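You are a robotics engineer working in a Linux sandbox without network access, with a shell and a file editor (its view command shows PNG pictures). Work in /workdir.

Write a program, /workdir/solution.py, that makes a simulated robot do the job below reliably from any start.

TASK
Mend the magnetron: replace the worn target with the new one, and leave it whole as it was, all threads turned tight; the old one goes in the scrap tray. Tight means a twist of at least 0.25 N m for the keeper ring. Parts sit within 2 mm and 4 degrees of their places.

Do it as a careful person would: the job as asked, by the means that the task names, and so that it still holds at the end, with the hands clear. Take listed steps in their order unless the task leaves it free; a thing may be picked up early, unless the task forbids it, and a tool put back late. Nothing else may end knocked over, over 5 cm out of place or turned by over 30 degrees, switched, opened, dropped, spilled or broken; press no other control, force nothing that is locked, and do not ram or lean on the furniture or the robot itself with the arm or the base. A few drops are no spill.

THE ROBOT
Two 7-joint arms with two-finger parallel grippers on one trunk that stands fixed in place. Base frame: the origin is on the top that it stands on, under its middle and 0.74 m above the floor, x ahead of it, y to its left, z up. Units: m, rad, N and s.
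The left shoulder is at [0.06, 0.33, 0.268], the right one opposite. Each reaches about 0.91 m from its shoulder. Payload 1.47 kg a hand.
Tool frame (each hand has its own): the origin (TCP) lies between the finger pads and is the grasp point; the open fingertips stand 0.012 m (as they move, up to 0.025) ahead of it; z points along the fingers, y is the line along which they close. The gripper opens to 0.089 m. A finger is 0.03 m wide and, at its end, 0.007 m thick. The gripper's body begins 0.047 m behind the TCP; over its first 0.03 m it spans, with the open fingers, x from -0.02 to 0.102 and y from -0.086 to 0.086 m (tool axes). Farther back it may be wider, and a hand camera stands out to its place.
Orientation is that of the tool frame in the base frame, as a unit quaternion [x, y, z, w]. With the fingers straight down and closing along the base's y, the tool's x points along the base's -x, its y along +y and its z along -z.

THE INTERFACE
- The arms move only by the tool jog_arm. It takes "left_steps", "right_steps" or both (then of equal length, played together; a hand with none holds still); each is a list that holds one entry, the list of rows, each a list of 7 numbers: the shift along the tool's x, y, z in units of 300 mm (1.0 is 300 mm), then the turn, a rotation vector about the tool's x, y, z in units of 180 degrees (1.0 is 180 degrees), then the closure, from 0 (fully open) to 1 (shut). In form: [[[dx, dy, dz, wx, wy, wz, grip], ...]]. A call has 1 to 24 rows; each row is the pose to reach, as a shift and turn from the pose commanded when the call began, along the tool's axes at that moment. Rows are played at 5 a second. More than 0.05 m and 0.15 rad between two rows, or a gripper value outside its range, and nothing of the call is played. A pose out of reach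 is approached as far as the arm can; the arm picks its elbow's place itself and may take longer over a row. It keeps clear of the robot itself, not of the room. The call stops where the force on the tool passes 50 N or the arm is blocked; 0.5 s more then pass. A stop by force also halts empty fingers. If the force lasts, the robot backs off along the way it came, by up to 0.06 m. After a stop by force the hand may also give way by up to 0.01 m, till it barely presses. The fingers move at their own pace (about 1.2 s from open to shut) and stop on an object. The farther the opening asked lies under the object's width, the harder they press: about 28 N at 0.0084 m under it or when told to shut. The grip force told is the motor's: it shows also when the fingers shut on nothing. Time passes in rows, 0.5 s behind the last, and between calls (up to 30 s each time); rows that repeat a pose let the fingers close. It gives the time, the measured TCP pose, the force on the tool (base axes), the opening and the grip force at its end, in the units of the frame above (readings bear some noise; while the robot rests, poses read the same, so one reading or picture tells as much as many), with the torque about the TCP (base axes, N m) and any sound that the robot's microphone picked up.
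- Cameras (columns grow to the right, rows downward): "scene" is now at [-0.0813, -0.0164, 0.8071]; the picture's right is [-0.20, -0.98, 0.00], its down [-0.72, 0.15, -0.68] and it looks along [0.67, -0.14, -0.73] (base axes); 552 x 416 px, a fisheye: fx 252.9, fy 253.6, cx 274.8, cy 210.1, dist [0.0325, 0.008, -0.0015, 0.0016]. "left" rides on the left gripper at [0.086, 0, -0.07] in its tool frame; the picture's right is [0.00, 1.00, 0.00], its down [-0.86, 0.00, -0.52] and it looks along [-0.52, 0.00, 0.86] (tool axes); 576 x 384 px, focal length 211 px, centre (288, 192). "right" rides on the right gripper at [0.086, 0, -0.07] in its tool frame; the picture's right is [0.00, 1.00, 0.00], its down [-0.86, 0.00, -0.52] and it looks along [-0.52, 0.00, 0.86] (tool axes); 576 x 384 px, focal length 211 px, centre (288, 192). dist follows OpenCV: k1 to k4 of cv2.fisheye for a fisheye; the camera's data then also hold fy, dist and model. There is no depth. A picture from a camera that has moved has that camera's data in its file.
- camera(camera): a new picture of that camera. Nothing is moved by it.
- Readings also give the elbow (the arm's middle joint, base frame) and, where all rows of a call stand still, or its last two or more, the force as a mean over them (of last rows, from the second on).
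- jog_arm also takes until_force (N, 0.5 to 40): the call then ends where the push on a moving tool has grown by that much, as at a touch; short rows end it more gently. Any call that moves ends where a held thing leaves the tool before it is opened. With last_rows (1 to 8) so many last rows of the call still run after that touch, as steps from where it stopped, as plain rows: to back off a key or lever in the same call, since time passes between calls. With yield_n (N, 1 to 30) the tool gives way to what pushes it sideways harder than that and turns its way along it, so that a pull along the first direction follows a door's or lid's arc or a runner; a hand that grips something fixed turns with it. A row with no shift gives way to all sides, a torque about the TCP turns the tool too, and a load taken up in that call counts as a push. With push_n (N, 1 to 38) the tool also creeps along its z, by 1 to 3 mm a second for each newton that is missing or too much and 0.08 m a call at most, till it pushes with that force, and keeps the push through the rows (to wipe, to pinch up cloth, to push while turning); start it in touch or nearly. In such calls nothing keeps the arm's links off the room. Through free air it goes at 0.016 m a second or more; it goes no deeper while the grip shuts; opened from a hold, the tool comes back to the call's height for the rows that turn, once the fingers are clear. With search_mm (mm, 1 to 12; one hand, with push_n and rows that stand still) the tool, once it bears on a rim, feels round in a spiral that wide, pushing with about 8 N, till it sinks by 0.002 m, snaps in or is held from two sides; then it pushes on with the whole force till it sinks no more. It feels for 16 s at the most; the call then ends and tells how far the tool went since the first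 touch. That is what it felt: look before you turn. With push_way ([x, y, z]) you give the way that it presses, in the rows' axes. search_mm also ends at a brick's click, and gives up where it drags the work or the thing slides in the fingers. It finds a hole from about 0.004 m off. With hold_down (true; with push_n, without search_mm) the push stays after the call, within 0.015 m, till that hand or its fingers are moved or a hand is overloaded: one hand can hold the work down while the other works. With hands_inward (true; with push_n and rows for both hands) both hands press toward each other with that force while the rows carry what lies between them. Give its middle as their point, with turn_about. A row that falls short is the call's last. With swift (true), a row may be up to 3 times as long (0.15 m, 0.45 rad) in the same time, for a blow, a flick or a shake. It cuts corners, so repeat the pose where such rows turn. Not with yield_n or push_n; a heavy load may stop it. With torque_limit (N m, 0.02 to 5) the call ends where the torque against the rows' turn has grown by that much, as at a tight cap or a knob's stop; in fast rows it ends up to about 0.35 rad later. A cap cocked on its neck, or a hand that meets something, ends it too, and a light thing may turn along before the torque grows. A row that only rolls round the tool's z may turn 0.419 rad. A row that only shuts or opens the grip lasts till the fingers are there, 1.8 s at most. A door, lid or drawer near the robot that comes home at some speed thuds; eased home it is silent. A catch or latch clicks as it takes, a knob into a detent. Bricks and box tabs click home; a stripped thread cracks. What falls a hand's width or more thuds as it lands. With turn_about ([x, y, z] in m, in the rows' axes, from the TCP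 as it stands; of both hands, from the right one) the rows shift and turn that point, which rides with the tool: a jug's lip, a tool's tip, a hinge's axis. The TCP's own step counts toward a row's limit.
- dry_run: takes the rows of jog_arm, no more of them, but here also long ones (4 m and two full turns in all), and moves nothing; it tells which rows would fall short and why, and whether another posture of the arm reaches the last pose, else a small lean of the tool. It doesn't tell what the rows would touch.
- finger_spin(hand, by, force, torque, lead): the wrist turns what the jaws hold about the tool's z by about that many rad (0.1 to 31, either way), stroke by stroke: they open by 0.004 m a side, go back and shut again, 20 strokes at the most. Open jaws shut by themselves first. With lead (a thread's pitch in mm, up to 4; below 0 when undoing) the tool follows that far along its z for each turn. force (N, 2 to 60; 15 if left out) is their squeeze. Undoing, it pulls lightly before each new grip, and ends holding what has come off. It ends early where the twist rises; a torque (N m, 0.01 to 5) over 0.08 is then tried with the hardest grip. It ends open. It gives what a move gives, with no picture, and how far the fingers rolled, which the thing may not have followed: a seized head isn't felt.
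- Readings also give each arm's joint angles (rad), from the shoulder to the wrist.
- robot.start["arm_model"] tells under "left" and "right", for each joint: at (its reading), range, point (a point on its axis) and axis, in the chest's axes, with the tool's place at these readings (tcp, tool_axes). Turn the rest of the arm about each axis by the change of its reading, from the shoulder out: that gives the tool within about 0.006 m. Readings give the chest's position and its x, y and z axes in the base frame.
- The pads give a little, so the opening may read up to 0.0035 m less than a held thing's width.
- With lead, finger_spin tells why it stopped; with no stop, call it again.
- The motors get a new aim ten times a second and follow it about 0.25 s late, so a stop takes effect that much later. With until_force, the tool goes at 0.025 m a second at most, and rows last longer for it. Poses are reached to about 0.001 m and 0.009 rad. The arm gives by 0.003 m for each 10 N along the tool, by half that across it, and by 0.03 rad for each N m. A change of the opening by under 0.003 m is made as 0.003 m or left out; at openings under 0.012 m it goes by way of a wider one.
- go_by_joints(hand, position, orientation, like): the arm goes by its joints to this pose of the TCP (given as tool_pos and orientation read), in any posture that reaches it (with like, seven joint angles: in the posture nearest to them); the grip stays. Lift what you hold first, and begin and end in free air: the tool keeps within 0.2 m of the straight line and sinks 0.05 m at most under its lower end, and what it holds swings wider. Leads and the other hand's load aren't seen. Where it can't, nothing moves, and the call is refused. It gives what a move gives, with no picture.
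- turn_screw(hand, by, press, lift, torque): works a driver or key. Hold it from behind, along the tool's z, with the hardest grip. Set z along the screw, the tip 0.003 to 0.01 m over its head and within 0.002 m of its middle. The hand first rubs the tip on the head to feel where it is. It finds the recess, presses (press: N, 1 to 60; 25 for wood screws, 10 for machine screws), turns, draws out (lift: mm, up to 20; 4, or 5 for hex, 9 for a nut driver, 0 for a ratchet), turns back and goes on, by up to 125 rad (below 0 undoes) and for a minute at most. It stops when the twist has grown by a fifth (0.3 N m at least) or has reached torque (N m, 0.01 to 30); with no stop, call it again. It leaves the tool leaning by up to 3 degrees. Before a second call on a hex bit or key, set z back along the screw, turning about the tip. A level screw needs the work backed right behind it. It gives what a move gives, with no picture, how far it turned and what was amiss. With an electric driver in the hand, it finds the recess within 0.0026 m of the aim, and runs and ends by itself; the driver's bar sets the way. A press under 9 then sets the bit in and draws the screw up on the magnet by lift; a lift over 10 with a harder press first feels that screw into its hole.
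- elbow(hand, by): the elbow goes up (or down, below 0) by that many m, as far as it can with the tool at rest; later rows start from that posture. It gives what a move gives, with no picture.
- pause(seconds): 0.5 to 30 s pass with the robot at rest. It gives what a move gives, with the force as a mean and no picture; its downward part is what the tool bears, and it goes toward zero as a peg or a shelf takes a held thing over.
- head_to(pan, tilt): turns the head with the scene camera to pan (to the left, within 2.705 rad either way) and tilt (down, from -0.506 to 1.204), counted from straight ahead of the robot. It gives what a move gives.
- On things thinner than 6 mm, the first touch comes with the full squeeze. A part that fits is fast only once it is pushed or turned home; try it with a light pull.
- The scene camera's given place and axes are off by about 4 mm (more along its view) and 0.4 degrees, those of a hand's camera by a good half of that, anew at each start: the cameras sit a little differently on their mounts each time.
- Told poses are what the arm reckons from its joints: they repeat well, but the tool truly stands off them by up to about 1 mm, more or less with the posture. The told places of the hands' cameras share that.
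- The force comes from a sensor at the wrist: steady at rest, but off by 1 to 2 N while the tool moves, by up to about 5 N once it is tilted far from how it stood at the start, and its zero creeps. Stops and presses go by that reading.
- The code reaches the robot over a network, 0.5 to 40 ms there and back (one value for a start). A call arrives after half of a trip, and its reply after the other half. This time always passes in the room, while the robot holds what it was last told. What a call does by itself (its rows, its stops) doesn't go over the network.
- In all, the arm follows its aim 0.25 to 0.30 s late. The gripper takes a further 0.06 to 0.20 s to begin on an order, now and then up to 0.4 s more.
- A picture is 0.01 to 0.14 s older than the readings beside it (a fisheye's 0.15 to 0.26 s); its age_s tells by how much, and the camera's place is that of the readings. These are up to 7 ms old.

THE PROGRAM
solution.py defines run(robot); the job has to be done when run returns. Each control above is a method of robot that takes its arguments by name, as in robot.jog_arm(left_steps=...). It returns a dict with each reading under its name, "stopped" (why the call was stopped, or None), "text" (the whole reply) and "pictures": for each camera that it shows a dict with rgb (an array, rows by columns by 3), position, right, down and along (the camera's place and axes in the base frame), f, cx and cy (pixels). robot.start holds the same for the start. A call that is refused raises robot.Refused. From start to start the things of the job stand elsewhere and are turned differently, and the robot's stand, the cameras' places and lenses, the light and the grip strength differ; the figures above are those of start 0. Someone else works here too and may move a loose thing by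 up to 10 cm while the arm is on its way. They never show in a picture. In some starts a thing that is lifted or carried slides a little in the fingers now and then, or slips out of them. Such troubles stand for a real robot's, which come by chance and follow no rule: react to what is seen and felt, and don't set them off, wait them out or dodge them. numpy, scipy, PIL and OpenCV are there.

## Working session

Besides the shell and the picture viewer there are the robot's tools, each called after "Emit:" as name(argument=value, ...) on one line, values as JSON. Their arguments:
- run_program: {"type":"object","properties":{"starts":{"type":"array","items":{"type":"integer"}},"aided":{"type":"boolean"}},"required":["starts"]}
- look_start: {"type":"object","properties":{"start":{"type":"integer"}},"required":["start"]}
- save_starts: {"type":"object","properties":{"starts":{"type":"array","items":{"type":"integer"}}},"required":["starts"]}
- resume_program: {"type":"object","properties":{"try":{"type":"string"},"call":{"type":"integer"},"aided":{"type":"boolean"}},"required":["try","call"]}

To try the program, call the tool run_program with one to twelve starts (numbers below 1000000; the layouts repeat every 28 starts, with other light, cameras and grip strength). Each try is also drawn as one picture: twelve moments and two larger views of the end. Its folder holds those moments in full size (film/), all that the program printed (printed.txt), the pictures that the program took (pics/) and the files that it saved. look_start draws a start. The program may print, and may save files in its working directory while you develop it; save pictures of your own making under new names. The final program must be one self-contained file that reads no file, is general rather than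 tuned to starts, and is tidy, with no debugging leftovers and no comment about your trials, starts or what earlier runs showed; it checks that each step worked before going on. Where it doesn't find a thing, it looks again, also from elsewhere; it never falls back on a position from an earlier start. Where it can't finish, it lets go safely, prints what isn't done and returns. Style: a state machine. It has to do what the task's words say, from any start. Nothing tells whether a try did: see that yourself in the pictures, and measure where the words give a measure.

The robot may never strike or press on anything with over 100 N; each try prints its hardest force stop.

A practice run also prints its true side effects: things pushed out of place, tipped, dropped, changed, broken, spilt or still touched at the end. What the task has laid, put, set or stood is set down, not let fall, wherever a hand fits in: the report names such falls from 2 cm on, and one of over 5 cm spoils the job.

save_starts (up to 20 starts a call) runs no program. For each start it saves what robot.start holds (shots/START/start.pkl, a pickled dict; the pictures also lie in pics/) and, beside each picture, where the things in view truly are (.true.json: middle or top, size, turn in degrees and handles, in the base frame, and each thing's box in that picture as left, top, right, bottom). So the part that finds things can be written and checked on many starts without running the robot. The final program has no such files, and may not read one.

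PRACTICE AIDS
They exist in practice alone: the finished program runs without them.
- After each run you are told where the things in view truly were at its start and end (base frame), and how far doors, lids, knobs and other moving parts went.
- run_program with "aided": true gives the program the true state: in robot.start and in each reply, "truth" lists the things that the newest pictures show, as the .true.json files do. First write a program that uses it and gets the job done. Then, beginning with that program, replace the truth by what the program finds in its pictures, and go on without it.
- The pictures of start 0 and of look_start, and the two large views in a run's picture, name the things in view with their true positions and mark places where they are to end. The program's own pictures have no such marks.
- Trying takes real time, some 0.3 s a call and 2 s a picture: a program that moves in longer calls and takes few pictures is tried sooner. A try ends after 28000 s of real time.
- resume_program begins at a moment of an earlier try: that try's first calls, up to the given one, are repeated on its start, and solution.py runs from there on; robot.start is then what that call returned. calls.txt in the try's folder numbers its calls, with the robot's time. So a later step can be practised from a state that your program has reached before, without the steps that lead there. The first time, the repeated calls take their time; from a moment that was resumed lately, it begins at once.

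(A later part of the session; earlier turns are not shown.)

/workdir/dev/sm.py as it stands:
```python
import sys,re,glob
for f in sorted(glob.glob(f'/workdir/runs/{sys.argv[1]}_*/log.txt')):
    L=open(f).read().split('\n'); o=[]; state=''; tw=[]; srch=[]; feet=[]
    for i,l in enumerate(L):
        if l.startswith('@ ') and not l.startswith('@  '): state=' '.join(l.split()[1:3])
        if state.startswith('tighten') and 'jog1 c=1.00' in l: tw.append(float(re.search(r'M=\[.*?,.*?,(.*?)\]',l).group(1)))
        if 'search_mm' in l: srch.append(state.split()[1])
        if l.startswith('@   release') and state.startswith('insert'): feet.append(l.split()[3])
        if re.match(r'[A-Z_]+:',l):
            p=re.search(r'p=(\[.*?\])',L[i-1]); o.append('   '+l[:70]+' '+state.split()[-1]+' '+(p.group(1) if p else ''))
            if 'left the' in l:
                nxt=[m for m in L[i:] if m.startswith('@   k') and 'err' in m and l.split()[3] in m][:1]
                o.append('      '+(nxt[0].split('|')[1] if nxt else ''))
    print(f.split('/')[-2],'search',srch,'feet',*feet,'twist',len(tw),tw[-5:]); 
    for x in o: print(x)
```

```bash
cd /workdir && wc -l dev/p1.py dev/p2.py dev/dbg.py && cat dev/p2.py
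```

```text
  389 dev/p1.py
  705 dev/p2.py
   50 dev/dbg.py
 1144 total


# ------------------------------------------------------------------------------------- motion

FULL_OPENING = 0.089
SHOULDER = np.array([0.06, -0.33, 0.268])
WORK_POSTURE = [-1.5, -0.35, 1.5, 1.9, 0.35, 1.25, 1.3]
WORK_YAW = np.pi / 2            # the fingers close along x, and the camera is on the right
YAWS = WORK_YAW + np.arange(-9, 31) * 0.1       # what the wrist covers in the working posture
LEANS = np.radians(np.arange(-25, 61, 5))       # at which the gripper's body clears the board
TRAVEL_HEIGHT = 0.14            # of the TCP, at which the fingertips clear the whole kit
LEFT_LIMIT = 0.06               # the leaflet stands beyond this
STRETCH = (0.15, 0.638)         # the least and the most that the arm can do
GAP = 0.013                     # by which the fingers open wider than a part


class Trouble(Exception):
    """A step didn't go as it should."""


def attitude(yaw, lean=0.0):
    """An attitude is a level rotation vector (x, y) that follows a yaw (z) of the downward tool.
    This one leans about the line along which the fingers close, with the camera's side up."""
    return np.array([-lean * np.sin(yaw), lean * np.cos(yaw), yaw])


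def tool_axes(stance):
    return rotation(stance * [1, 1, 0]) @ rotation(stance * UP) @ np.diag([-1.0, 1.0, -1.0])


def stretch(tcp, tool):
    """How far the wrist, 0.247 m behind the TCP and 0.076 m aside, is from the shoulder."""
    x, y, z = (SHOULDER - tcp) @ tool
    return np.hypot(np.hypot(x, y) - 0.076, z + 0.247)


def reaching(tcp, yaw):
    """The attitude at this yaw that leans outward just enough for the arm to reach the place."""
    about = unit(np.cross(tcp - SHOULDER, UP))
    options = [angle * about + yaw * UP for angle in np.radians(np.arange(0, 46, 3))]
    return next((o for o in options if stretch(tcp, tool_axes(o)) < STRETCH[1]), options[-1])


class Hand:
    """One arm, moved in the base frame. It raises Trouble when it is stopped or loses its load."""

    def __init__(self, robot, side):
        self.robot, self.side = robot, side
        self.attitude = self.aim = attitude(0.0)        # as measured, and as last asked for
        self.load, self.span = None, 0.0                # the part held, and its width between the pads
        self.read(robot.start)
        self.closure = max(0.0, 1 - self.opening / FULL_OPENING)

    @property
    def yaw(self):
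        return self.attitude[2]

    def read(self, reply):
        self.tcp = np.array(reply[self.side + "_tool_pos"])
        self.axes = Rotation.from_quat(reply[self.side + "_orientation"]).as_matrix()
        self.opening = reply[self.side + "_width"]
        self.force = np.array(reply[self.side + "_wrist_force"])
        self.twist = reply[self.side + "_moment"][2]
        self.stopped = reply.get("stopped")
        lean = unit(np.cross(self.axes[:, 2], UP)) * np.arccos(np.clip(-self.axes[2, 2], -1, 1))
        closing = rotation(-lean) @ self.axes[:, 1]
        turned = np.arctan2(-closing[0], closing[1]) - self.yaw
        self.attitude = lean + (self.yaw + (turned + np.pi) % (2 * np.pi) - np.pi) * UP
        if self.load and self.opening < self.span - 0.006:
            name, self.load = self.load.name, None
            raise Trouble(f"the {name} has left the fingers")

    def row(self, position, stance):
        turn = Rotation.from_matrix(self.axes.T @ tool_axes(stance)).as_rotvec()
        return [*((position - self.tcp) @ self.axes / 0.3), *(turn / np.pi)]

    def jog(self, rows, **options):
        rows = [[*map(float, row), self.closure] for row in rows]
        self.read(self.robot.jog_arm(**{self.side + "_steps": [rows]}, **options))

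    def stay(self, rows=1, **options):
        self.jog([[0] * 6] * rows, **options)

    def rest(self):
        self.read(self.robot.pause(seconds=0.5))

    def move(self, goal, stance=None, step=0.04, exact=True, **options):
        """Goes in a straight line. With until_force, returns whether it ended at a touch."""
        goal = np.array(goal, float)
        self.aim = self.aim if stance is None else stance
        for _ in range(8):
            shift, turn = goal - self.tcp, self.aim - self.attitude
            count = 1 + int(max(np.linalg.norm(shift) / step, np.linalg.norm(turn) / 0.12))
            shares = np.arange(1, min(count, 21) + 1) / count
            self.jog([self.row(self.tcp + share * shift, self.attitude + share * turn)
                      for share in shares], **options)
            if self.stopped and "until_force" in options:
                return True
            if self.stopped or shares[-1] == 1:
                break
        short = np.linalg.norm(goal - self.tcp) > 0.005 or np.linalg.norm(self.aim - self.attitude) > 0.1
        if exact and (self.stopped or short):
            raise Trouble(f"the hand didn't get to {np.round(goal, 3)}")
        return False

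    def to_height(self, z, **options):
        return self.move([*self.tcp[:2], z], **options)

    def swing(self, goal, stance, **options):
        """Like move, but a tool that leans far yaws only while upright, as its body would dip."""
        if np.hypot(*self.aim[:2]) > 0.5:
            self.move(self.tcp, self.aim * UP, exact=False)
        if np.hypot(*stance[:2]) > 0.5:
            self.move(goal, stance * UP, **{**options, "exact": False})
        self.move(goal, stance, **options)

    def travel(self, goal, stance=None):
        """Goes to a place over the kit, rising first; without an attitude, as near as it can."""
        above = np.array([*self.tcp[:2], TRAVEL_HEIGHT])
        if self.tcp[2] < TRAVEL_HEIGHT - 0.01:
            self.move(above, exact=False)
        if self.tcp[2] < TRAVEL_HEIGHT - 0.01:
            self.move(above, reaching(above, self.yaw))
        if stance is None:
            self.swing(goal, reaching(np.array(goal), WORK_YAW), exact=False)
        else:
            self.swing(goal, stance)

    def align(self, goal):
        """Settles over the goal. The arm ignores tiny steps, so each comes with a small bob."""
        self.move(goal)
        for _ in range(6):
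            if np.linalg.norm((goal - self.tcp)[:2]) < 0.0003:
                break
            self.jog([self.row(goal + 0.0016 * UP, self.aim), self.row(goal, self.aim)])

    def roll(self, angle, step, **options):
        """Turns the downward tool about its axis, clockwise from above for a positive angle."""
        count = int(np.ceil(abs(angle) / step))
        self.jog([[0, 0, 0, 0, 0, angle * k / count / np.pi] for k in range(1, count + 1)], **options)
        self.aim = attitude(self.yaw)

    def open(self, span):
        """Opens a little wider than this span."""
        self.load, self.span = None, span
        self.closure = max(0.0, 1 - (span + GAP) / FULL_OPENING)
        self.stay()

    def close_on(self, part):
        self.closure = 1.0
        self.stay()
        if abs(self.opening - self.span) > 0.003:
            raise Trouble(f"the fingers closed to {self.opening:.3f} m, not on the {part.name}")
        self.load = part


def hand_points(opening):
    """Points on the fingers, the gripper's body and the wrist, in the tool frame."""
    finger = [(0, 0), (0.007, 0), (0.012, 0.02), (0.022, 0.035), (0.035, 0.055)]
    fingers = [[x, side * (opening / 2 + out), tip_length(opening) - back]
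               for x in (-0.015, 0, 0.015) for side in (-1, 1) for out, back in finger]
    body = grid(np.linspace(-0.02, 0.102, 8), np.linspace(-0.086, 0.086, 10), [-0.047, -0.077])
    wrist = grid([-0.05], np.linspace(-0.06, 0.06, 7), np.arange(-0.3, -0.08, 0.02))
    return np.vstack([fingers, body, wrist])


@dataclass
class Block:
    """An upright obstacle: a box, grown all round by a radius. A hollow one is only its walls."""
    middle: np.ndarray
    top: float
    half: tuple = (0.0, 0.0)
    turn: float = 0.0
    radius: float = 0.0
    hollow: bool = False

    def distance(self, points):
        level = (points[:, :2] - self.middle[:2]) @ rotation(self.turn * UP)[:2, :2]
        beyond = np.abs(level) - self.half
        aside = np.linalg.norm(np.maximum(beyond, 0), axis=1) + np.minimum(beyond.max(1), 0)
        aside = np.abs(aside) - 0.003 if self.hollow else aside - self.radius
        return np.maximum(aside, points[:, 2] - self.top).min()


def room(blocks, tool, tcp, span):
    """How far the opened hand keeps from things, up to 6 mm; less where the arm is at its limits."""
    stretches = [stretch(np.array([*tcp[:2], z]), tool) for z in (tcp[2], TRAVEL_HEIGHT)]
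    if max(stretches) > STRETCH[1]:
        return -1.0
    points = tcp + hand_points(span + GAP) @ tool.T
    return min(0.006, 0.2 * (min(stretches) - STRETCH[0]), *(block.distance(points) for block in blocks))


def by_ends(axis):
    """Whether the fingers close along this axis, given in the tool frame."""
    return abs(axis[1]) > 0.8


def straight(axis):
    """Whether the fingers point along this axis from its top, given in the tool frame."""
    return np.allclose(axis, -UP, atol=0.02)


def grasp(part, pose, tool):
    """Where the TCP has to be for the pads to bear on the part and clear its support, and the span
    between them. A part on its side may be taken by its ends; an upset cover is taken by its rim."""
    span, level, beyond = part.width, part.bite + 0.006, 0.006
    if by_ends(pose.axis @ tool):
        span, level, beyond = part.height, part.height / 2, 0.018 - part.radius
    elif part is COVER and pose.tilt > 45:
        span, level = 2 * part.radius, part.rims[0]
    tip = pose.middle + (level - part.height / 2) * pose.axis + beyond * tool[:, 2]
    floor = pose.middle[2] - part.depth(pose.axis)
    tip[2] = max(tip[2], floor + 0.003 + 0.015 * abs(tool[2, 0]))
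    return tip - tip_length(span) * tool[:, 2], span


def righting_lean(axis):
    """The lean that would stand a held part upright, given its axis in the tool frame."""
    return 0.0 if by_ends(axis) else np.arctan2(axis[0], -axis[2])


# ------------------------------------------------------------------------------------ the job

TIGHT = 0.25                    # N m that the keeper ring needs
TWIST_PROOFS = [(1, 2.0), (2, 1.5), (4, 1.3)]       # so many readings in a row, so far over it
THREAD_START = 0.0645           # height of the ring's foot as the thread takes
STROKE = 3.1                    # of the wrist on the ring, upward from the lowest yaw
TRIES_PER_STEP = 14
SURVEY_PLACES = [(0.56, -0.24), (0.70, -0.22), (0.42, -0.22), (0.56, -0.10), (0.70, -0.10), (0.36, -0.10)]
BENCH = grid(np.arange(0.15, 0.95, 0.003), np.arange(-0.42, 0.06, 0.003))
PARKING = [(-0.20, 0.02), (-0.11, 0.11), (-0.125, -0.055), (0.0, 0.15), (-0.20, 0.13),
           (-0.21, -0.065), (0.13, -0.06), (0.13, 0.04), (0.09, 0.14)]      # from the magnetron
LIES_ON = {COVER: SHIELD, SHIELD: RING, RING: NEW, NEW: SEAT, WORN: SEAT}


class Goal(Enum):
    BOARD = "on the board"
    TRAY = "in the scrap tray"
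    MAGNETRON = "on the magnetron"


PLAN = [(COVER, Goal.BOARD), (SHIELD, Goal.BOARD), (RING, Goal.BOARD), (WORN, Goal.TRAY),
        (NEW, Goal.MAGNETRON), (RING, Goal.MAGNETRON), (SHIELD, Goal.MAGNETRON), (COVER, Goal.MAGNETRON)]


class State(Enum):
    PREPARE = auto()
    SURVEY = auto()
    SIGHT = auto()
    LOCATE = auto()
    GRIP = auto()
    UNSCREW = auto()
    LIFT = auto()
    PARK = auto()
    DISCARD = auto()
    INSERT = auto()
    SCREW = auto()
    TIGHTEN = auto()
    RECOVER = auto()
    FINISH = auto()
    DONE = auto()


class Job:
    """The state machine. Each state is a method of the same name that returns the next state."""

    def __init__(self, robot):
        self.robot = robot
        self.hand = Hand(robot, "right")
        camera = robot.start["pictures"]["right"]["position"]
        self.mount = np.array([*((camera - self.hand.tcp) @ self.hand.axes), 0, 0, 0])
        self.plan = list(PLAN)
        self.tries = 0
        self.axis = self.heading = self.home = self.tray = None
        self.poses = {}         # where the parts that aren't fitted were last seen
        self.held = None        # the held part's pose in the tool frame
        self.felt_home = False  # the hand has felt the part go home on the magnetron

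    def run(self):
        state = State.PREPARE
        while state is not State.DONE:
            try:
                state = getattr(self, state.name.lower())()
            except (Trouble, self.robot.Refused) as trouble:
                print(f"{state.name}: {trouble}")
                state = self.after_trouble(state)
        for part, goal in self.plan:
            print(f"Not done: the {part.name} is still to be put {goal.value}.")
        if not self.plan:
            print("The target is replaced and the magnetron is whole again.")

    def after_trouble(self, state):
        self.tries += 1
        if state is State.FINISH:
            return State.DONE
        if self.tries > TRIES_PER_STEP + 2 * bool(self.hand.load):
            return State.FINISH
        if state in (State.PREPARE, State.SURVEY):
            return state
        if self.hand.load and state not in (State.UNSCREW, State.SCREW, State.TIGHTEN):
            return State.PARK
        return State.RECOVER

    @property
    def part(self):
        return self.plan[0][0]

    @property
    def goal(self):
        return self.plan[0][1]

    # ---- seeing

    def look(self):
        self.hand.rest()
        picture = self.robot.camera(camera="right")["pictures"]["right"]
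        return View(picture, self.hand.tcp, self.hand.axes, self.hand.opening, self.mount)

    def look_at(self, place, ahead, height=TRAVEL_HEIGHT):
        """A view with the TCP that far beyond the place; the camera is 86 mm short of the TCP."""
        self.hand.travel([max(place[0], 0.26), min(place[1], LEFT_LIMIT - 0.1) + ahead, height])
        return self.look()

    def look_around(self, near=None):
        """Yields views of the whole bench, beginning over the given place."""
        places = SURVEY_PLACES
        if near is not None:
            places = sorted([near, *places], key=lambda p: np.hypot(p[0] - near[0], p[1] - near[1]))
        for place in places:
            yield self.look_at(place, 0.0, 0.26)

    def fitted_pose(self, part):
        return Pose(np.array([*self.axis, part.fitted + part.height / 2]))

    def off_axis(self, pose):
        return np.linalg.norm(pose.middle[:2] - self.axis)

    def inspect(self, part, guess):
        """Looks closely, from two sides, for the part near the guess. Returns its pose or None.
        Two more views tell the ends of a part that lies on its side."""
        views = [self.look_at(guess.middle, 0.07), self.look_at(guess.middle, -0.015)]
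        pose = identify(part, views, guess, 0.1 if self.off_axis(guess) < 0.06 else 0.03)
        if pose.quality > 0.5 and 45 < pose.tilt < 170:
            views += [self.look_at(pose.middle + [aside, 0, 0], 0.04) for aside in (-0.1, 0.1)]
< truncated lines 351-405 >
...(self):
        """Checks that the part is still held as it was gripped, and corrects for a small slide."""
        view, hand = self.look(), self.hand
        middles = self.held.middle + grid(steps(0, 0.008, 0.0016), [0], steps(0.003, 0.008, 0.0016))
        axes = [rotation(angle * hand.axes[:, 1]) @ UP for angle in (-0.1, 0.0, 0.1)]
        pose = match(self.part, [view], hand.tcp + middles @ hand.axes.T, axes)
        if pose.quality < 0.5:
            raise Trouble(f"can't make out the {self.part.name} in the fingers")
        gripped = hand.tcp + hand.axes @ self.held.middle
        slide = pose.middle - gripped
        if pose.tilt > 4 or abs(slide[2]) > 0.002 or np.linalg.norm(slide) > 0.005:
            raise Trouble(f"the {self.part.name} has shifted in the fingers")
        pose = refine(self.part, [view], Pose(gripped + slide * [1, 1, 0]), level=True)
        self.held.middle[0] = (pose.middle - hand.tcp) @ hand.axes[:, 0]

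    # ---- room to work

    def stack_top(self):
        base = LIES_ON[self.part]
        return base.fitted + base.height

    def obstacles(self):
        pipes = self.axis + rotation(self.heading * UP)[:2, 1] * 0.035
        blocks = [Block(self.axis, PLATE_TOP, (PLATE_HALF, PLATE_HALF), self.heading),
                  Block(pipes, 0.037, (0.019, 0.019), self.heading),
                  Block(self.axis, self.stack_top(), radius=0.029),
                  Block(self.tray.middle, TRAY_RIM, TRAY_HALF, self.tray.turn, hollow=True),
                  Block(np.array([self.home[0], LEFT_LIMIT + 0.3]), 0.3, (1.0, 0.3))]
        return blocks + [Block(pose.middle, pose.middle[2] + part.depth(-pose.axis), radius=part.radius)
                         for part, pose in self.poses.items() if part is not self.part]

    def grip_attitude(self, pose):
        """The attitude with room for the hand that closes square to the part's axis, lets the part
        be stood upright, and is otherwise nearest to the usual one."""
        blocks = [*self.obstacles(), Block(self.home + BOARD_OFFSET, BOARD - 0.003, BOARD_HALF)]

        def merit(option):
            tool = tool_axes(attitude(*option))
            axis = pose.axis @ tool
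            skew = np.hypot(axis[0], axis[2]) if by_ends(axis) else abs(axis[1])
            lean = righting_lean(axis)
            left_over = 1.5 if by_ends(axis) else abs(lean - np.clip(lean, LEANS[0], LEANS[-1]))
            return (room(blocks, tool, *grasp(self.part, pose, tool)) - 0.05 * skew
                    - 0.004 * left_over * (self.goal is not Goal.TRAY) + 0.002 * straight(axis)
                    - 0.003 * abs(option[1]) - 0.0003 * abs(option[0] - WORK_YAW))

        return attitude(*max(grid(YAWS, LEANS), key=merit))

    def parking(self):
        """A free place on the board, and an attitude that rights the held part as far as it can."""
        blocks = self.obstacles()
        lean = np.clip(righting_lean(self.held.axis), LEANS[0], LEANS[-1])
        places = list(self.home + np.roll(PARKING, -(self.tries // 3), 0))

        def merit(option):
            place, stance = places[int(option[0])], attitude(option[1], lean)
            around = min(block.distance(np.array([[*place, BOARD]])) for block in blocks)
            return (room(blocks, tool_axes(stance), self.tcp_for(place, BOARD, stance), self.hand.span)
                    + min(around, 0.045) - 0.0001 * (option[0] + abs(option[1] - WORK_YAW)))

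        index, yaw = max(grid(range(len(places)), YAWS[::3]), key=merit)
        return places[int(index)], attitude(yaw, lean)

    # ---- handling

    def tcp_for(self, place, floor, stance=None):
        """Where the TCP has to be for the held part to stand at this place on this floor."""
        tool = tool_axes(self.hand.aim if stance is None else stance)
        return np.array([*place, floor + self.part.depth(tool @ self.held.axis)]) - tool @ self.held.middle

    def foot_height(self):
        return self.hand.tcp[2] - self.tcp_for(self.axis, 0.0)[2]

    def carry(self, place, stance):
        """Takes the held part over the place, high enough to clear the magnetron."""
        hand, floor = self.hand, self.stack_top() + 0.016
        if self.foot_height() < floor - 0.002:
            hand.to_height(self.tcp_for(place, floor)[2], step=0.012)
        hand.swing(self.tcp_for(place, floor, stance), stance, step=0.02)

    def lower_onto(self, place, floor):
        """Lowers the held part till it touches, then lets go of it."""
        hand = self.hand
        hand.move(self.tcp_for(place, floor + 0.016), step=0.02)
        if not hand.move(self.tcp_for(place, floor - 0.014), step=0.002, until_force=3):
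            raise Trouble(f"felt nothing under the {self.part.name}")
        self.release()

    def release(self):
        hand = self.hand
        self.poses[self.part] = Pose(hand.tcp + hand.axes @ self.held.middle, hand.axes @ self.held.axis)
        self.held = None
        hand.open(hand.span)
        hand.to_height(hand.tcp[2] + 0.012, step=0.006)

    def regrip_ring(self, yaw, foot):
        hand = self.hand
        hand.open(RING.width)
        goal = np.array([*self.axis, foot + RING.bite + tip_length(RING.width)])
        hand.move(goal, attitude(yaw))
        hand.align(goal)
        hand.close_on(RING)
        self.held.middle = np.array([0, 0, hand.tcp[2] - foot - RING.height / 2])

    # ---- states

    def prepare(self):
        """Takes the left hand out of the way and brings the right arm into its working posture."""
        left, hand = Hand(self.robot, "left"), self.hand
        left.to_height(0.40)
        left.move([0.50, 0.18, 0.40])
        hand.attitude = hand.aim = attitude(WORK_YAW)
        hand.read(self.robot.go_by_joints(
            hand="right", position=[*SURVEY_PLACES[0], 0.30], like=WORK_POSTURE,
            orientation=Rotation.from_matrix(tool_axes(hand.aim)).as_quat().tolist()))
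        hand.open(FULL_OPENING)
        return State.SURVEY

    def survey(self):
        """Finds the magnetron by its cover and calibrates the camera on it; then the rest."""
        for wide in self.look_around():
            found = candidates(COVER, wide, BENCH, [(COVER.fitted, UP)])
            if found and found[0].quality > 0.22:
                break
        else:
            raise Trouble("can't find the magnetron")
        views, place = [wide], found[0].middle * [1, 1, 0]
        for yaw, ahead, z in ((WORK_YAW, 0.0, 0.24), (WORK_YAW, 0.07, 0.14), (0.6, 0.0, 0.135),
                              (0.6, 0.06, 0.135), (2.4, 0.0, 0.135), (2.4, 0.06, 0.135),
                              (4.2, 0.06, 0.135), (4.2, 0.0, 0.135), (WORK_YAW, 0.0, 0.135)):
            self.hand.move(place - ahead * tool_axes(attitude(yaw))[:, 0] + z * UP, attitude(yaw))
            views.append(self.look())
        mount, pose, error = calibrate(views, self.mount, found[0])
        if error > 0.8:
            raise Trouble("the views of the cover don't agree")
        self.mount = mount
        self.axis = self.home = pose.middle[:2]
        self.heading = find_heading(views, self.axis)
        self.locate_tray()
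        self.poses[NEW] = self.find(NEW, None)
        self.tries = 0
        return State.SIGHT

    def sight(self):
        """Looks at the place that the part is to go to, while the hand is still empty."""
        if self.goal is Goal.TRAY:
            self.locate_tray()
        elif self.goal is Goal.MAGNETRON and self.tries and self.off_axis(self.poses[self.part]) > 0.06:
            base = LIES_ON[self.part]
            self.note_axis(self.find(base, self.fitted_pose(base)))
        return State.LOCATE

    def locate(self):
        """Finds the part. If it is at its goal the next step begins, else it is fetched."""
        part, untouched = self.part, self.part not in self.poses
        pose = self.poses[part] = self.find(part, self.poses.get(part) or self.fitted_pose(part))
        done = self.at_goal(pose)
        if untouched and pose.middle[2] > 0.055 or done and self.goal is Goal.MAGNETRON:
            self.note_axis(pose)
        if not done:
            self.tries += 1
            return State.GRIP if self.tries <= TRIES_PER_STEP else State.FINISH
        if self.goal is Goal.MAGNETRON:
            del self.poses[part]
        self.plan.pop(0)
        self.tries, self.felt_home = 0, False
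        return State.SIGHT if self.plan else State.FINISH

    def grip(self):
        hand, part = self.hand, self.part
        pose = self.settled(self.poses[part])
        mounted = self.off_axis(pose) < 0.008 and pose.middle[2] > 0.055
        if mounted and self.off_axis(pose) < 0.002:
            pose.middle[:2] = self.axis
        stance = attitude(WORK_YAW) if mounted else self.grip_attitude(pose)
        tool = tool_axes(stance)
        goal, span = grasp(part, pose, tool)
        self.felt_home = False
        hand.open(span)
        hand.travel([*goal[:2], TRAVEL_HEIGHT], stance)
        overlap = pose.middle[2] + part.depth(-pose.axis) - goal[2] - tip_length(span) * tool[2, 2]
        hand.align(goal + (overlap + 0.008 + 0.015 * abs(tool[2, 0])) * UP)
        if hand.move(goal, step=0.004, until_force=4):
            hand.to_height(hand.tcp[2] + 0.0025)
            if hand.tcp[2] - goal[2] > overlap - 0.002:
                raise Trouble(f"the fingers met something above the {part.name}")
        hand.close_on(part)
        axis = pose.axis @ tool
        axis = unit(axis * ([0, 1, 0] if by_ends(axis) else [1, 0, 1]))
        self.held = Pose((pose.middle - hand.tcp) @ tool * [1, 0, 1], axis)
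        return State.UNSCREW if part is RING and mounted and pose.tilt == 0 else State.LIFT

    def unscrew(self):
        """Undoes the ring stroke by stroke, pressing down so that the magnetron doesn't turn along,
        and pulls lightly after each stroke to feel whether it is off."""
        hand, foot = self.hand, min(self.foot_height(), THREAD_START)
        for stroke in range(12):
            before = hand.tcp[2]
            hand.stay(4, push_n=6, push_way=[0, 0, -1])
            if hand.tcp[2] - before > 0.003:
                return State.LIFT
            self.regrip_ring(YAWS[0], foot)
            if stroke == 0:
                hand.roll(-0.5, 0.1, push_n=12)
            hand.roll(hand.yaw - YAWS[0] - STROKE, 0.3, push_n=5, torque_limit=0.2)
            foot = min(foot + THREAD_PITCH * (hand.yaw - YAWS[0]) / (2 * np.pi), THREAD_START)
        raise Trouble("the keeper ring doesn't come off")

    def lift(self):
        """Draws the part out gently. Only one that is held straight goes on to the magnetron."""
        self.hand.to_height(self.hand.tcp[2] + 0.006, step=0.002)
        if self.goal is Goal.TRAY:
            return State.DISCARD
        return State.INSERT if self.goal is Goal.MAGNETRON and straight(self.held.axis) else State.PARK

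    def park(self):
        """Stands the part on the board."""
        place, stance = self.parking()
        self.carry(place, stance)
        self.lower_onto(place, BOARD)
        return State.LOCATE if self.goal is Goal.BOARD else State.SIGHT

    def discard(self):
        """Lays the part in the scrap tray, once the tray's floor is seen under it."""
        place = self.tray.middle
        self.carry(place, reaching(np.array([*place, TRAVEL_HEIGHT]), WORK_YAW))
        view = self.look()
        pixels = view.project(grid(*(steps(c, 0.03, 0.005) for c in place), [TRAY_FLOOR])[None])
        if view.sample(view.mask("gold"), pixels).sum() < 0.85 * view.sample(view.clear, pixels).sum():
            raise Trouble("the scrap tray isn't where it was")
        self.lower_onto(place, TRAY_FLOOR)
        return State.LOCATE

    def insert(self):
        """Lowers the part into its place, feeling for it if it stops on a rim. The later tries
        go by feel alone, in case it was the look at the hold that kept failing."""
        hand, part = self.hand, self.part
        self.carry(self.axis, attitude(WORK_YAW))
        if self.tries < TRIES_PER_STEP / 2:
            self.measure_hold()
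        home = THREAD_START if part is RING else part.fitted
        hand.align(self.tcp_for(self.axis, self.stack_top() + 0.010))
        if not hand.move(self.tcp_for(self.axis, home - 0.005), step=0.002, until_force=3):
            raise Trouble(f"felt nothing under the {part.name}")
        if self.foot_height() > home + 0.001:
            hand.stay(4, push_n=5, search_mm=3)
        if self.foot_height() > home + (0.001 if part is NEW else 0.0025):
            raise Trouble(f"the {part.name} doesn't go into its place")
        if part is RING:
            return State.SCREW
        self.release()
        self.felt_home = True
        return State.LOCATE

    def screw(self):
        """Runs the ring down its thread, to a little short of its seat."""
        hand, foot, start = self.hand, THREAD_START, YAWS[0] + STROKE
        while foot > RING.fitted + 0.0002:
            self.regrip_ring(start, foot)
            angle = min(STROKE, (foot - RING.fitted) / THREAD_PITCH * 2 * np.pi - 0.4)
            hand.roll(angle, 0.25, push_n=5, torque_limit=0.2)
            foot -= THREAD_PITCH * (start - hand.yaw) / (2 * np.pi)
            if hand.stopped and foot < RING.fitted + 0.001:
                break
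            if hand.stopped:
                raise Trouble("the keeper ring doesn't run down its thread")
        return State.TIGHTEN

    def tighten(self):
        """Turns in small steps till the wrist keeps reading a twist well over the one asked for."""
        hand = self.hand
        for grip in range(6):
            self.regrip_ring(2.8, RING.fitted)
            twists = [0.0]
            while hand.yaw > 1.6 and len(twists) < 40:
                hand.roll(0.04 if twists[-1] > 0.1 else 0.07, 0.07, **({"push_n": 6} if grip > 1 else {}))
                twists.append(hand.twist)
                if any(min(twists[-count:]) > margin * TIGHT for count, margin in TWIST_PROOFS):
                    self.release()
                    self.felt_home = True
                    return State.LOCATE
        raise Trouble("the keeper ring doesn't get tight")

    def recover(self):
        """Opens the hand, and notes that a part that it has had is to be looked for under it."""
        hand, part = self.hand, self.part
        if self.held:
            pose = self.poses[part] = Pose(hand.tcp + hand.axes @ self.held.middle)
            pose.middle[2] = (part.fitted if self.off_axis(pose) < 0.02 else BOARD) + part.height / 2
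            self.held = None
        if hand.closure == 1:
            hand.open(max(hand.opening, hand.span))
        return State.SIGHT

    def finish(self):
        """Sets down what may still be in the hand, and takes the hand clear."""
        hand = self.hand
        if hand.load:
            hand.to_height(BOARD, step=0.003, until_force=3)
            self.release()
        hand.travel([*hand.tcp[:2], 0.25])
        return State.DONE


def run(robot):
    Job(robot).run()
```

```bash
cd /workdir && sed -n 345,410p dev/p2.py; cat dev/dbg.py; python3 dev/sm.py 034
```

```text
            views += [self.look_at(pose.middle + [aside, 0, 0], 0.04) for aside in (-0.1, 0.1)]
            near = pose.middle + grid(*[steps(0, 0.01, 0.002)] * 3)
            pose = match(part, views, near, [pose.axis, -pose.axis])
        taken = any(np.linalg.norm(pose.middle - known.middle) < 0.008
                    for other, known in self.poses.items() if other is not part)
        sunk = self.off_axis(pose) < 0.025 and pose.middle[2] < self.fitted_pose(part).middle[2] - 0.008
        return pose if pose.quality > 0.55 and not taken and not sunk else None

    def find(self, part, guess):
        """Finds the part: where it should be, else near there, else anywhere on the bench."""
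        if guess and (pose := self.inspect(part, guess)):
            return pose
        rests = [(part.fitted, UP), *((BOARD, axis) for axis in leaning_axes(0, part.side, 180))]
        places = BENCH
        for view in self.look_around(guess and guess.middle):
            near = np.abs(places - view.tcp[:2]).max(1) < 0.22
            for guess in candidates(part, view, places[near], rests):
                if pose := self.inspect(part, guess):
                    return pose
                places = places[np.linalg.norm(places - guess.middle[:2], axis=1) > 0.012]
        self.tries += 5
        raise Trouble(f"can't find the {part.name}")

    def locate_tray(self):
        for tray in chain([self.tray], map(find_tray, self.look_around())):
            for _ in range(3):
                if tray is None:
                    break
                before, tray = tray, find_tray(self.look_at(tray.middle, 0.04, 0.19))
                if tray and tray.whole and np.linalg.norm(tray.middle - before.middle) < 0.02:
                    self.tray = tray
                    return
        raise Trouble("can't find the scrap tray")

    def note_axis(self, pose):
        self.axis = pose.middle[:2] if self.off_axis(pose) > 0.0015 else (self.axis + pose.middle[:2]) / 2

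    def settled(self, pose):
        """The pose, made exact where it is within the camera's error of a resting place."""
        if 8 < pose.tilt < 172:
            return pose
        x, y, foot = pose.middle - self.part.height / 2 * UP
        foot = next((z for z in (self.part.fitted, BOARD, 0.0) if abs(foot - z) < 0.0035), foot)
        return Pose(np.array([x, y, foot + self.part.height / 2]), np.sign(pose.axis[2]) * UP)

    def at_goal(self, pose):
        if self.goal is Goal.MAGNETRON:
            off = pose.middle - self.fitted_pose(self.part).middle
            return self.felt_home and np.linalg.norm(off) < 0.0035 and pose.tilt < 10
        if self.goal is Goal.TRAY:
            off = (pose.middle[:2] - self.tray.middle) @ rotation(self.tray.turn * UP)[:2, :2]
            return all(np.abs(off) + 0.012 < TRAY_HALF) and pose.middle[2] < TRAY_RIM - 0.006
        resting = pose.tilt < 8 and pose.middle[2] - self.part.height / 2 < BOARD + 0.003
        return resting and self.off_axis(pose) > 0.1

    def measure_hold(self):
        """Checks that the part is still held as it was gripped, and corrects for a small slide."""
        view, hand = self.look(), self.hand
        middles = self.held.middle + grid(steps(0, 0.008, 0.0016), [0], steps(0.003, 0.008, 0.0016))
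        axes = [rotation(angle * hand.axes[:, 1]) @ UP for angle in (-0.1, 0.0, 0.1)]
        pose = match(self.part, [view], hand.tcp + middles @ hand.axes.T, axes)
        if pose.quality < 0.5:
            raise Trouble(f"can't make out the {self.part.name} in the fingers")
        gripped = hand.tcp + hand.axes @ self.held.middle
        slide = pose.middle - gripped
        if pose.tilt > 4 or abs(slide[2]) > 0.002 or np.linalg.norm(slide) > 0.005:


# ======== development wrapper ========
import pickle as _pk, time as _time
np.set_printoptions(precision=4,suppress=True,linewidth=200)
_S={'n':0,'t':0,'truth':{},'call':0,'what':''}
_LOG=open('log.txt','w',buffering=1)
import builtins as _b
def print(*a):
    _b.print(*a); _b.print(*a,file=_LOG)
_read=Hand.read
def _r(self,reply):
    _S['t']=reply.get('time',_S['t']); s=self.side
    _b.print(f"  [{_S['t']:.1f}] {_S['what']} p={reply[s+'_tool_pos']} w={reply[s+'_width']} F={reply[s+'_wrist_force']} M={reply[s+'_moment']} q7={reply[s+'_joint angles'][6]} {(reply.get('stopped') or '')[:130]}",file=_LOG); _S['what']=''
    _read(self,reply)
Hand.read=_r
_jog=Hand.jog
def _j(self,rows,**o):
    _S['what']=f"jog{len(rows)} c={self.closure:.2f} {o or ''}"; _jog(self,rows,**o)
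Hand.jog=_j
def _look(self):
    self.hand.rest(); rep=self.robot.camera(camera='right'); pic=rep['pictures']['right']; _S['n']+=1
    for t in rep.get('truth',[]): _S['truth'][t['name']]=t
    _pk.dump((_S.get('state','')+' '+(self.part.name if self.plan else ''),self.hand.tcp,self.hand.axes,self.hand.opening,dict(pic,mount=self.mount),rep.get('truth',[])),open(f"k{_S['n']:02d}.pkl",'wb'))
    return View(pic,self.hand.tcp,self.hand.axes,self.hand.opening,self.mount)
Job.look=_look
def _cmp(part,p):
    T=_S['truth'].get(part.name)
    return f"{part.name} {np.round(p.middle,4)} tilt {p.tilt:.0f} q {p.quality:.2f}"+(f" | err {np.round((p.middle-T['centre'])*1e3,1)} tilt {T['tilt']}" if T else '')
_match=match
def match(part,views,middles,axes,*a):
    t=_time.process_time(); p=_match(part,views,middles,axes,*a)
    if _S.get('incal') is None: _b.print(f"@   k{_S['n']} match[{len(axes)}] {_cmp(part,p)} {_time.process_time()-t:.1f}s",file=_LOG)
    return p
_cal=calibrate
def calibrate(v,m,p):
    _S['incal']=1; r=_cal(v,m,p); del _S['incal']; _b.print('@   calib',np.round((r[0]-m)*1e3,1),r[1].middle,'err %.2f'%r[2],file=_LOG); return r
for _st in State:
    if _st is State.DONE: continue
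    def _w(f,name):
        def g(self):
            _S['state']=name
            _b.print(f"@ {name.lower()} {self.part.name if self.plan else ''} t={_S['t']:.0f} tries {self.tries}",file=_LOG)
            return f(self)
        return g
    setattr(Job,_st.name.lower(),_w(getattr(Job,_st.name.lower()),_st.name))
_rel=Job.release
def _release(self):
    _b.print(f"@   release foot {self.foot_height():.4f} held {np.round(self.held.middle*1e3,1)} F {self.hand.force} Mz {self.hand.twist} att {np.round(self.hand.attitude,2)}",file=_LOG); _rel(self)
Job.release=_release
034_start12 search ['keeper'] feet 0.0643 0.0421 0.0819 twist 26 [-0.03, 0.01, -0.02, 0.0, -0.02]
   INSERT: the new target has left the fingers new [0.6705, -0.3072, 0.1162]
       err [-0.8  0.8 -0.3] tilt 0 0.1s
   TIGHTEN: the hand didn't get to [ 0.509 -0.191  0.096] keeper [0.5083, -0.1908, 0.0906]
034_start21 search ['new'] feet 0.0644 0.0422 0.0821 twist 23 [0.0, -0.01, -0.04, -0.05, -0.06]
   TIGHTEN: the hand didn't get to [ 0.56  -0.191  0.096] keeper [0.5587, -0.1906, 0.0906]
```

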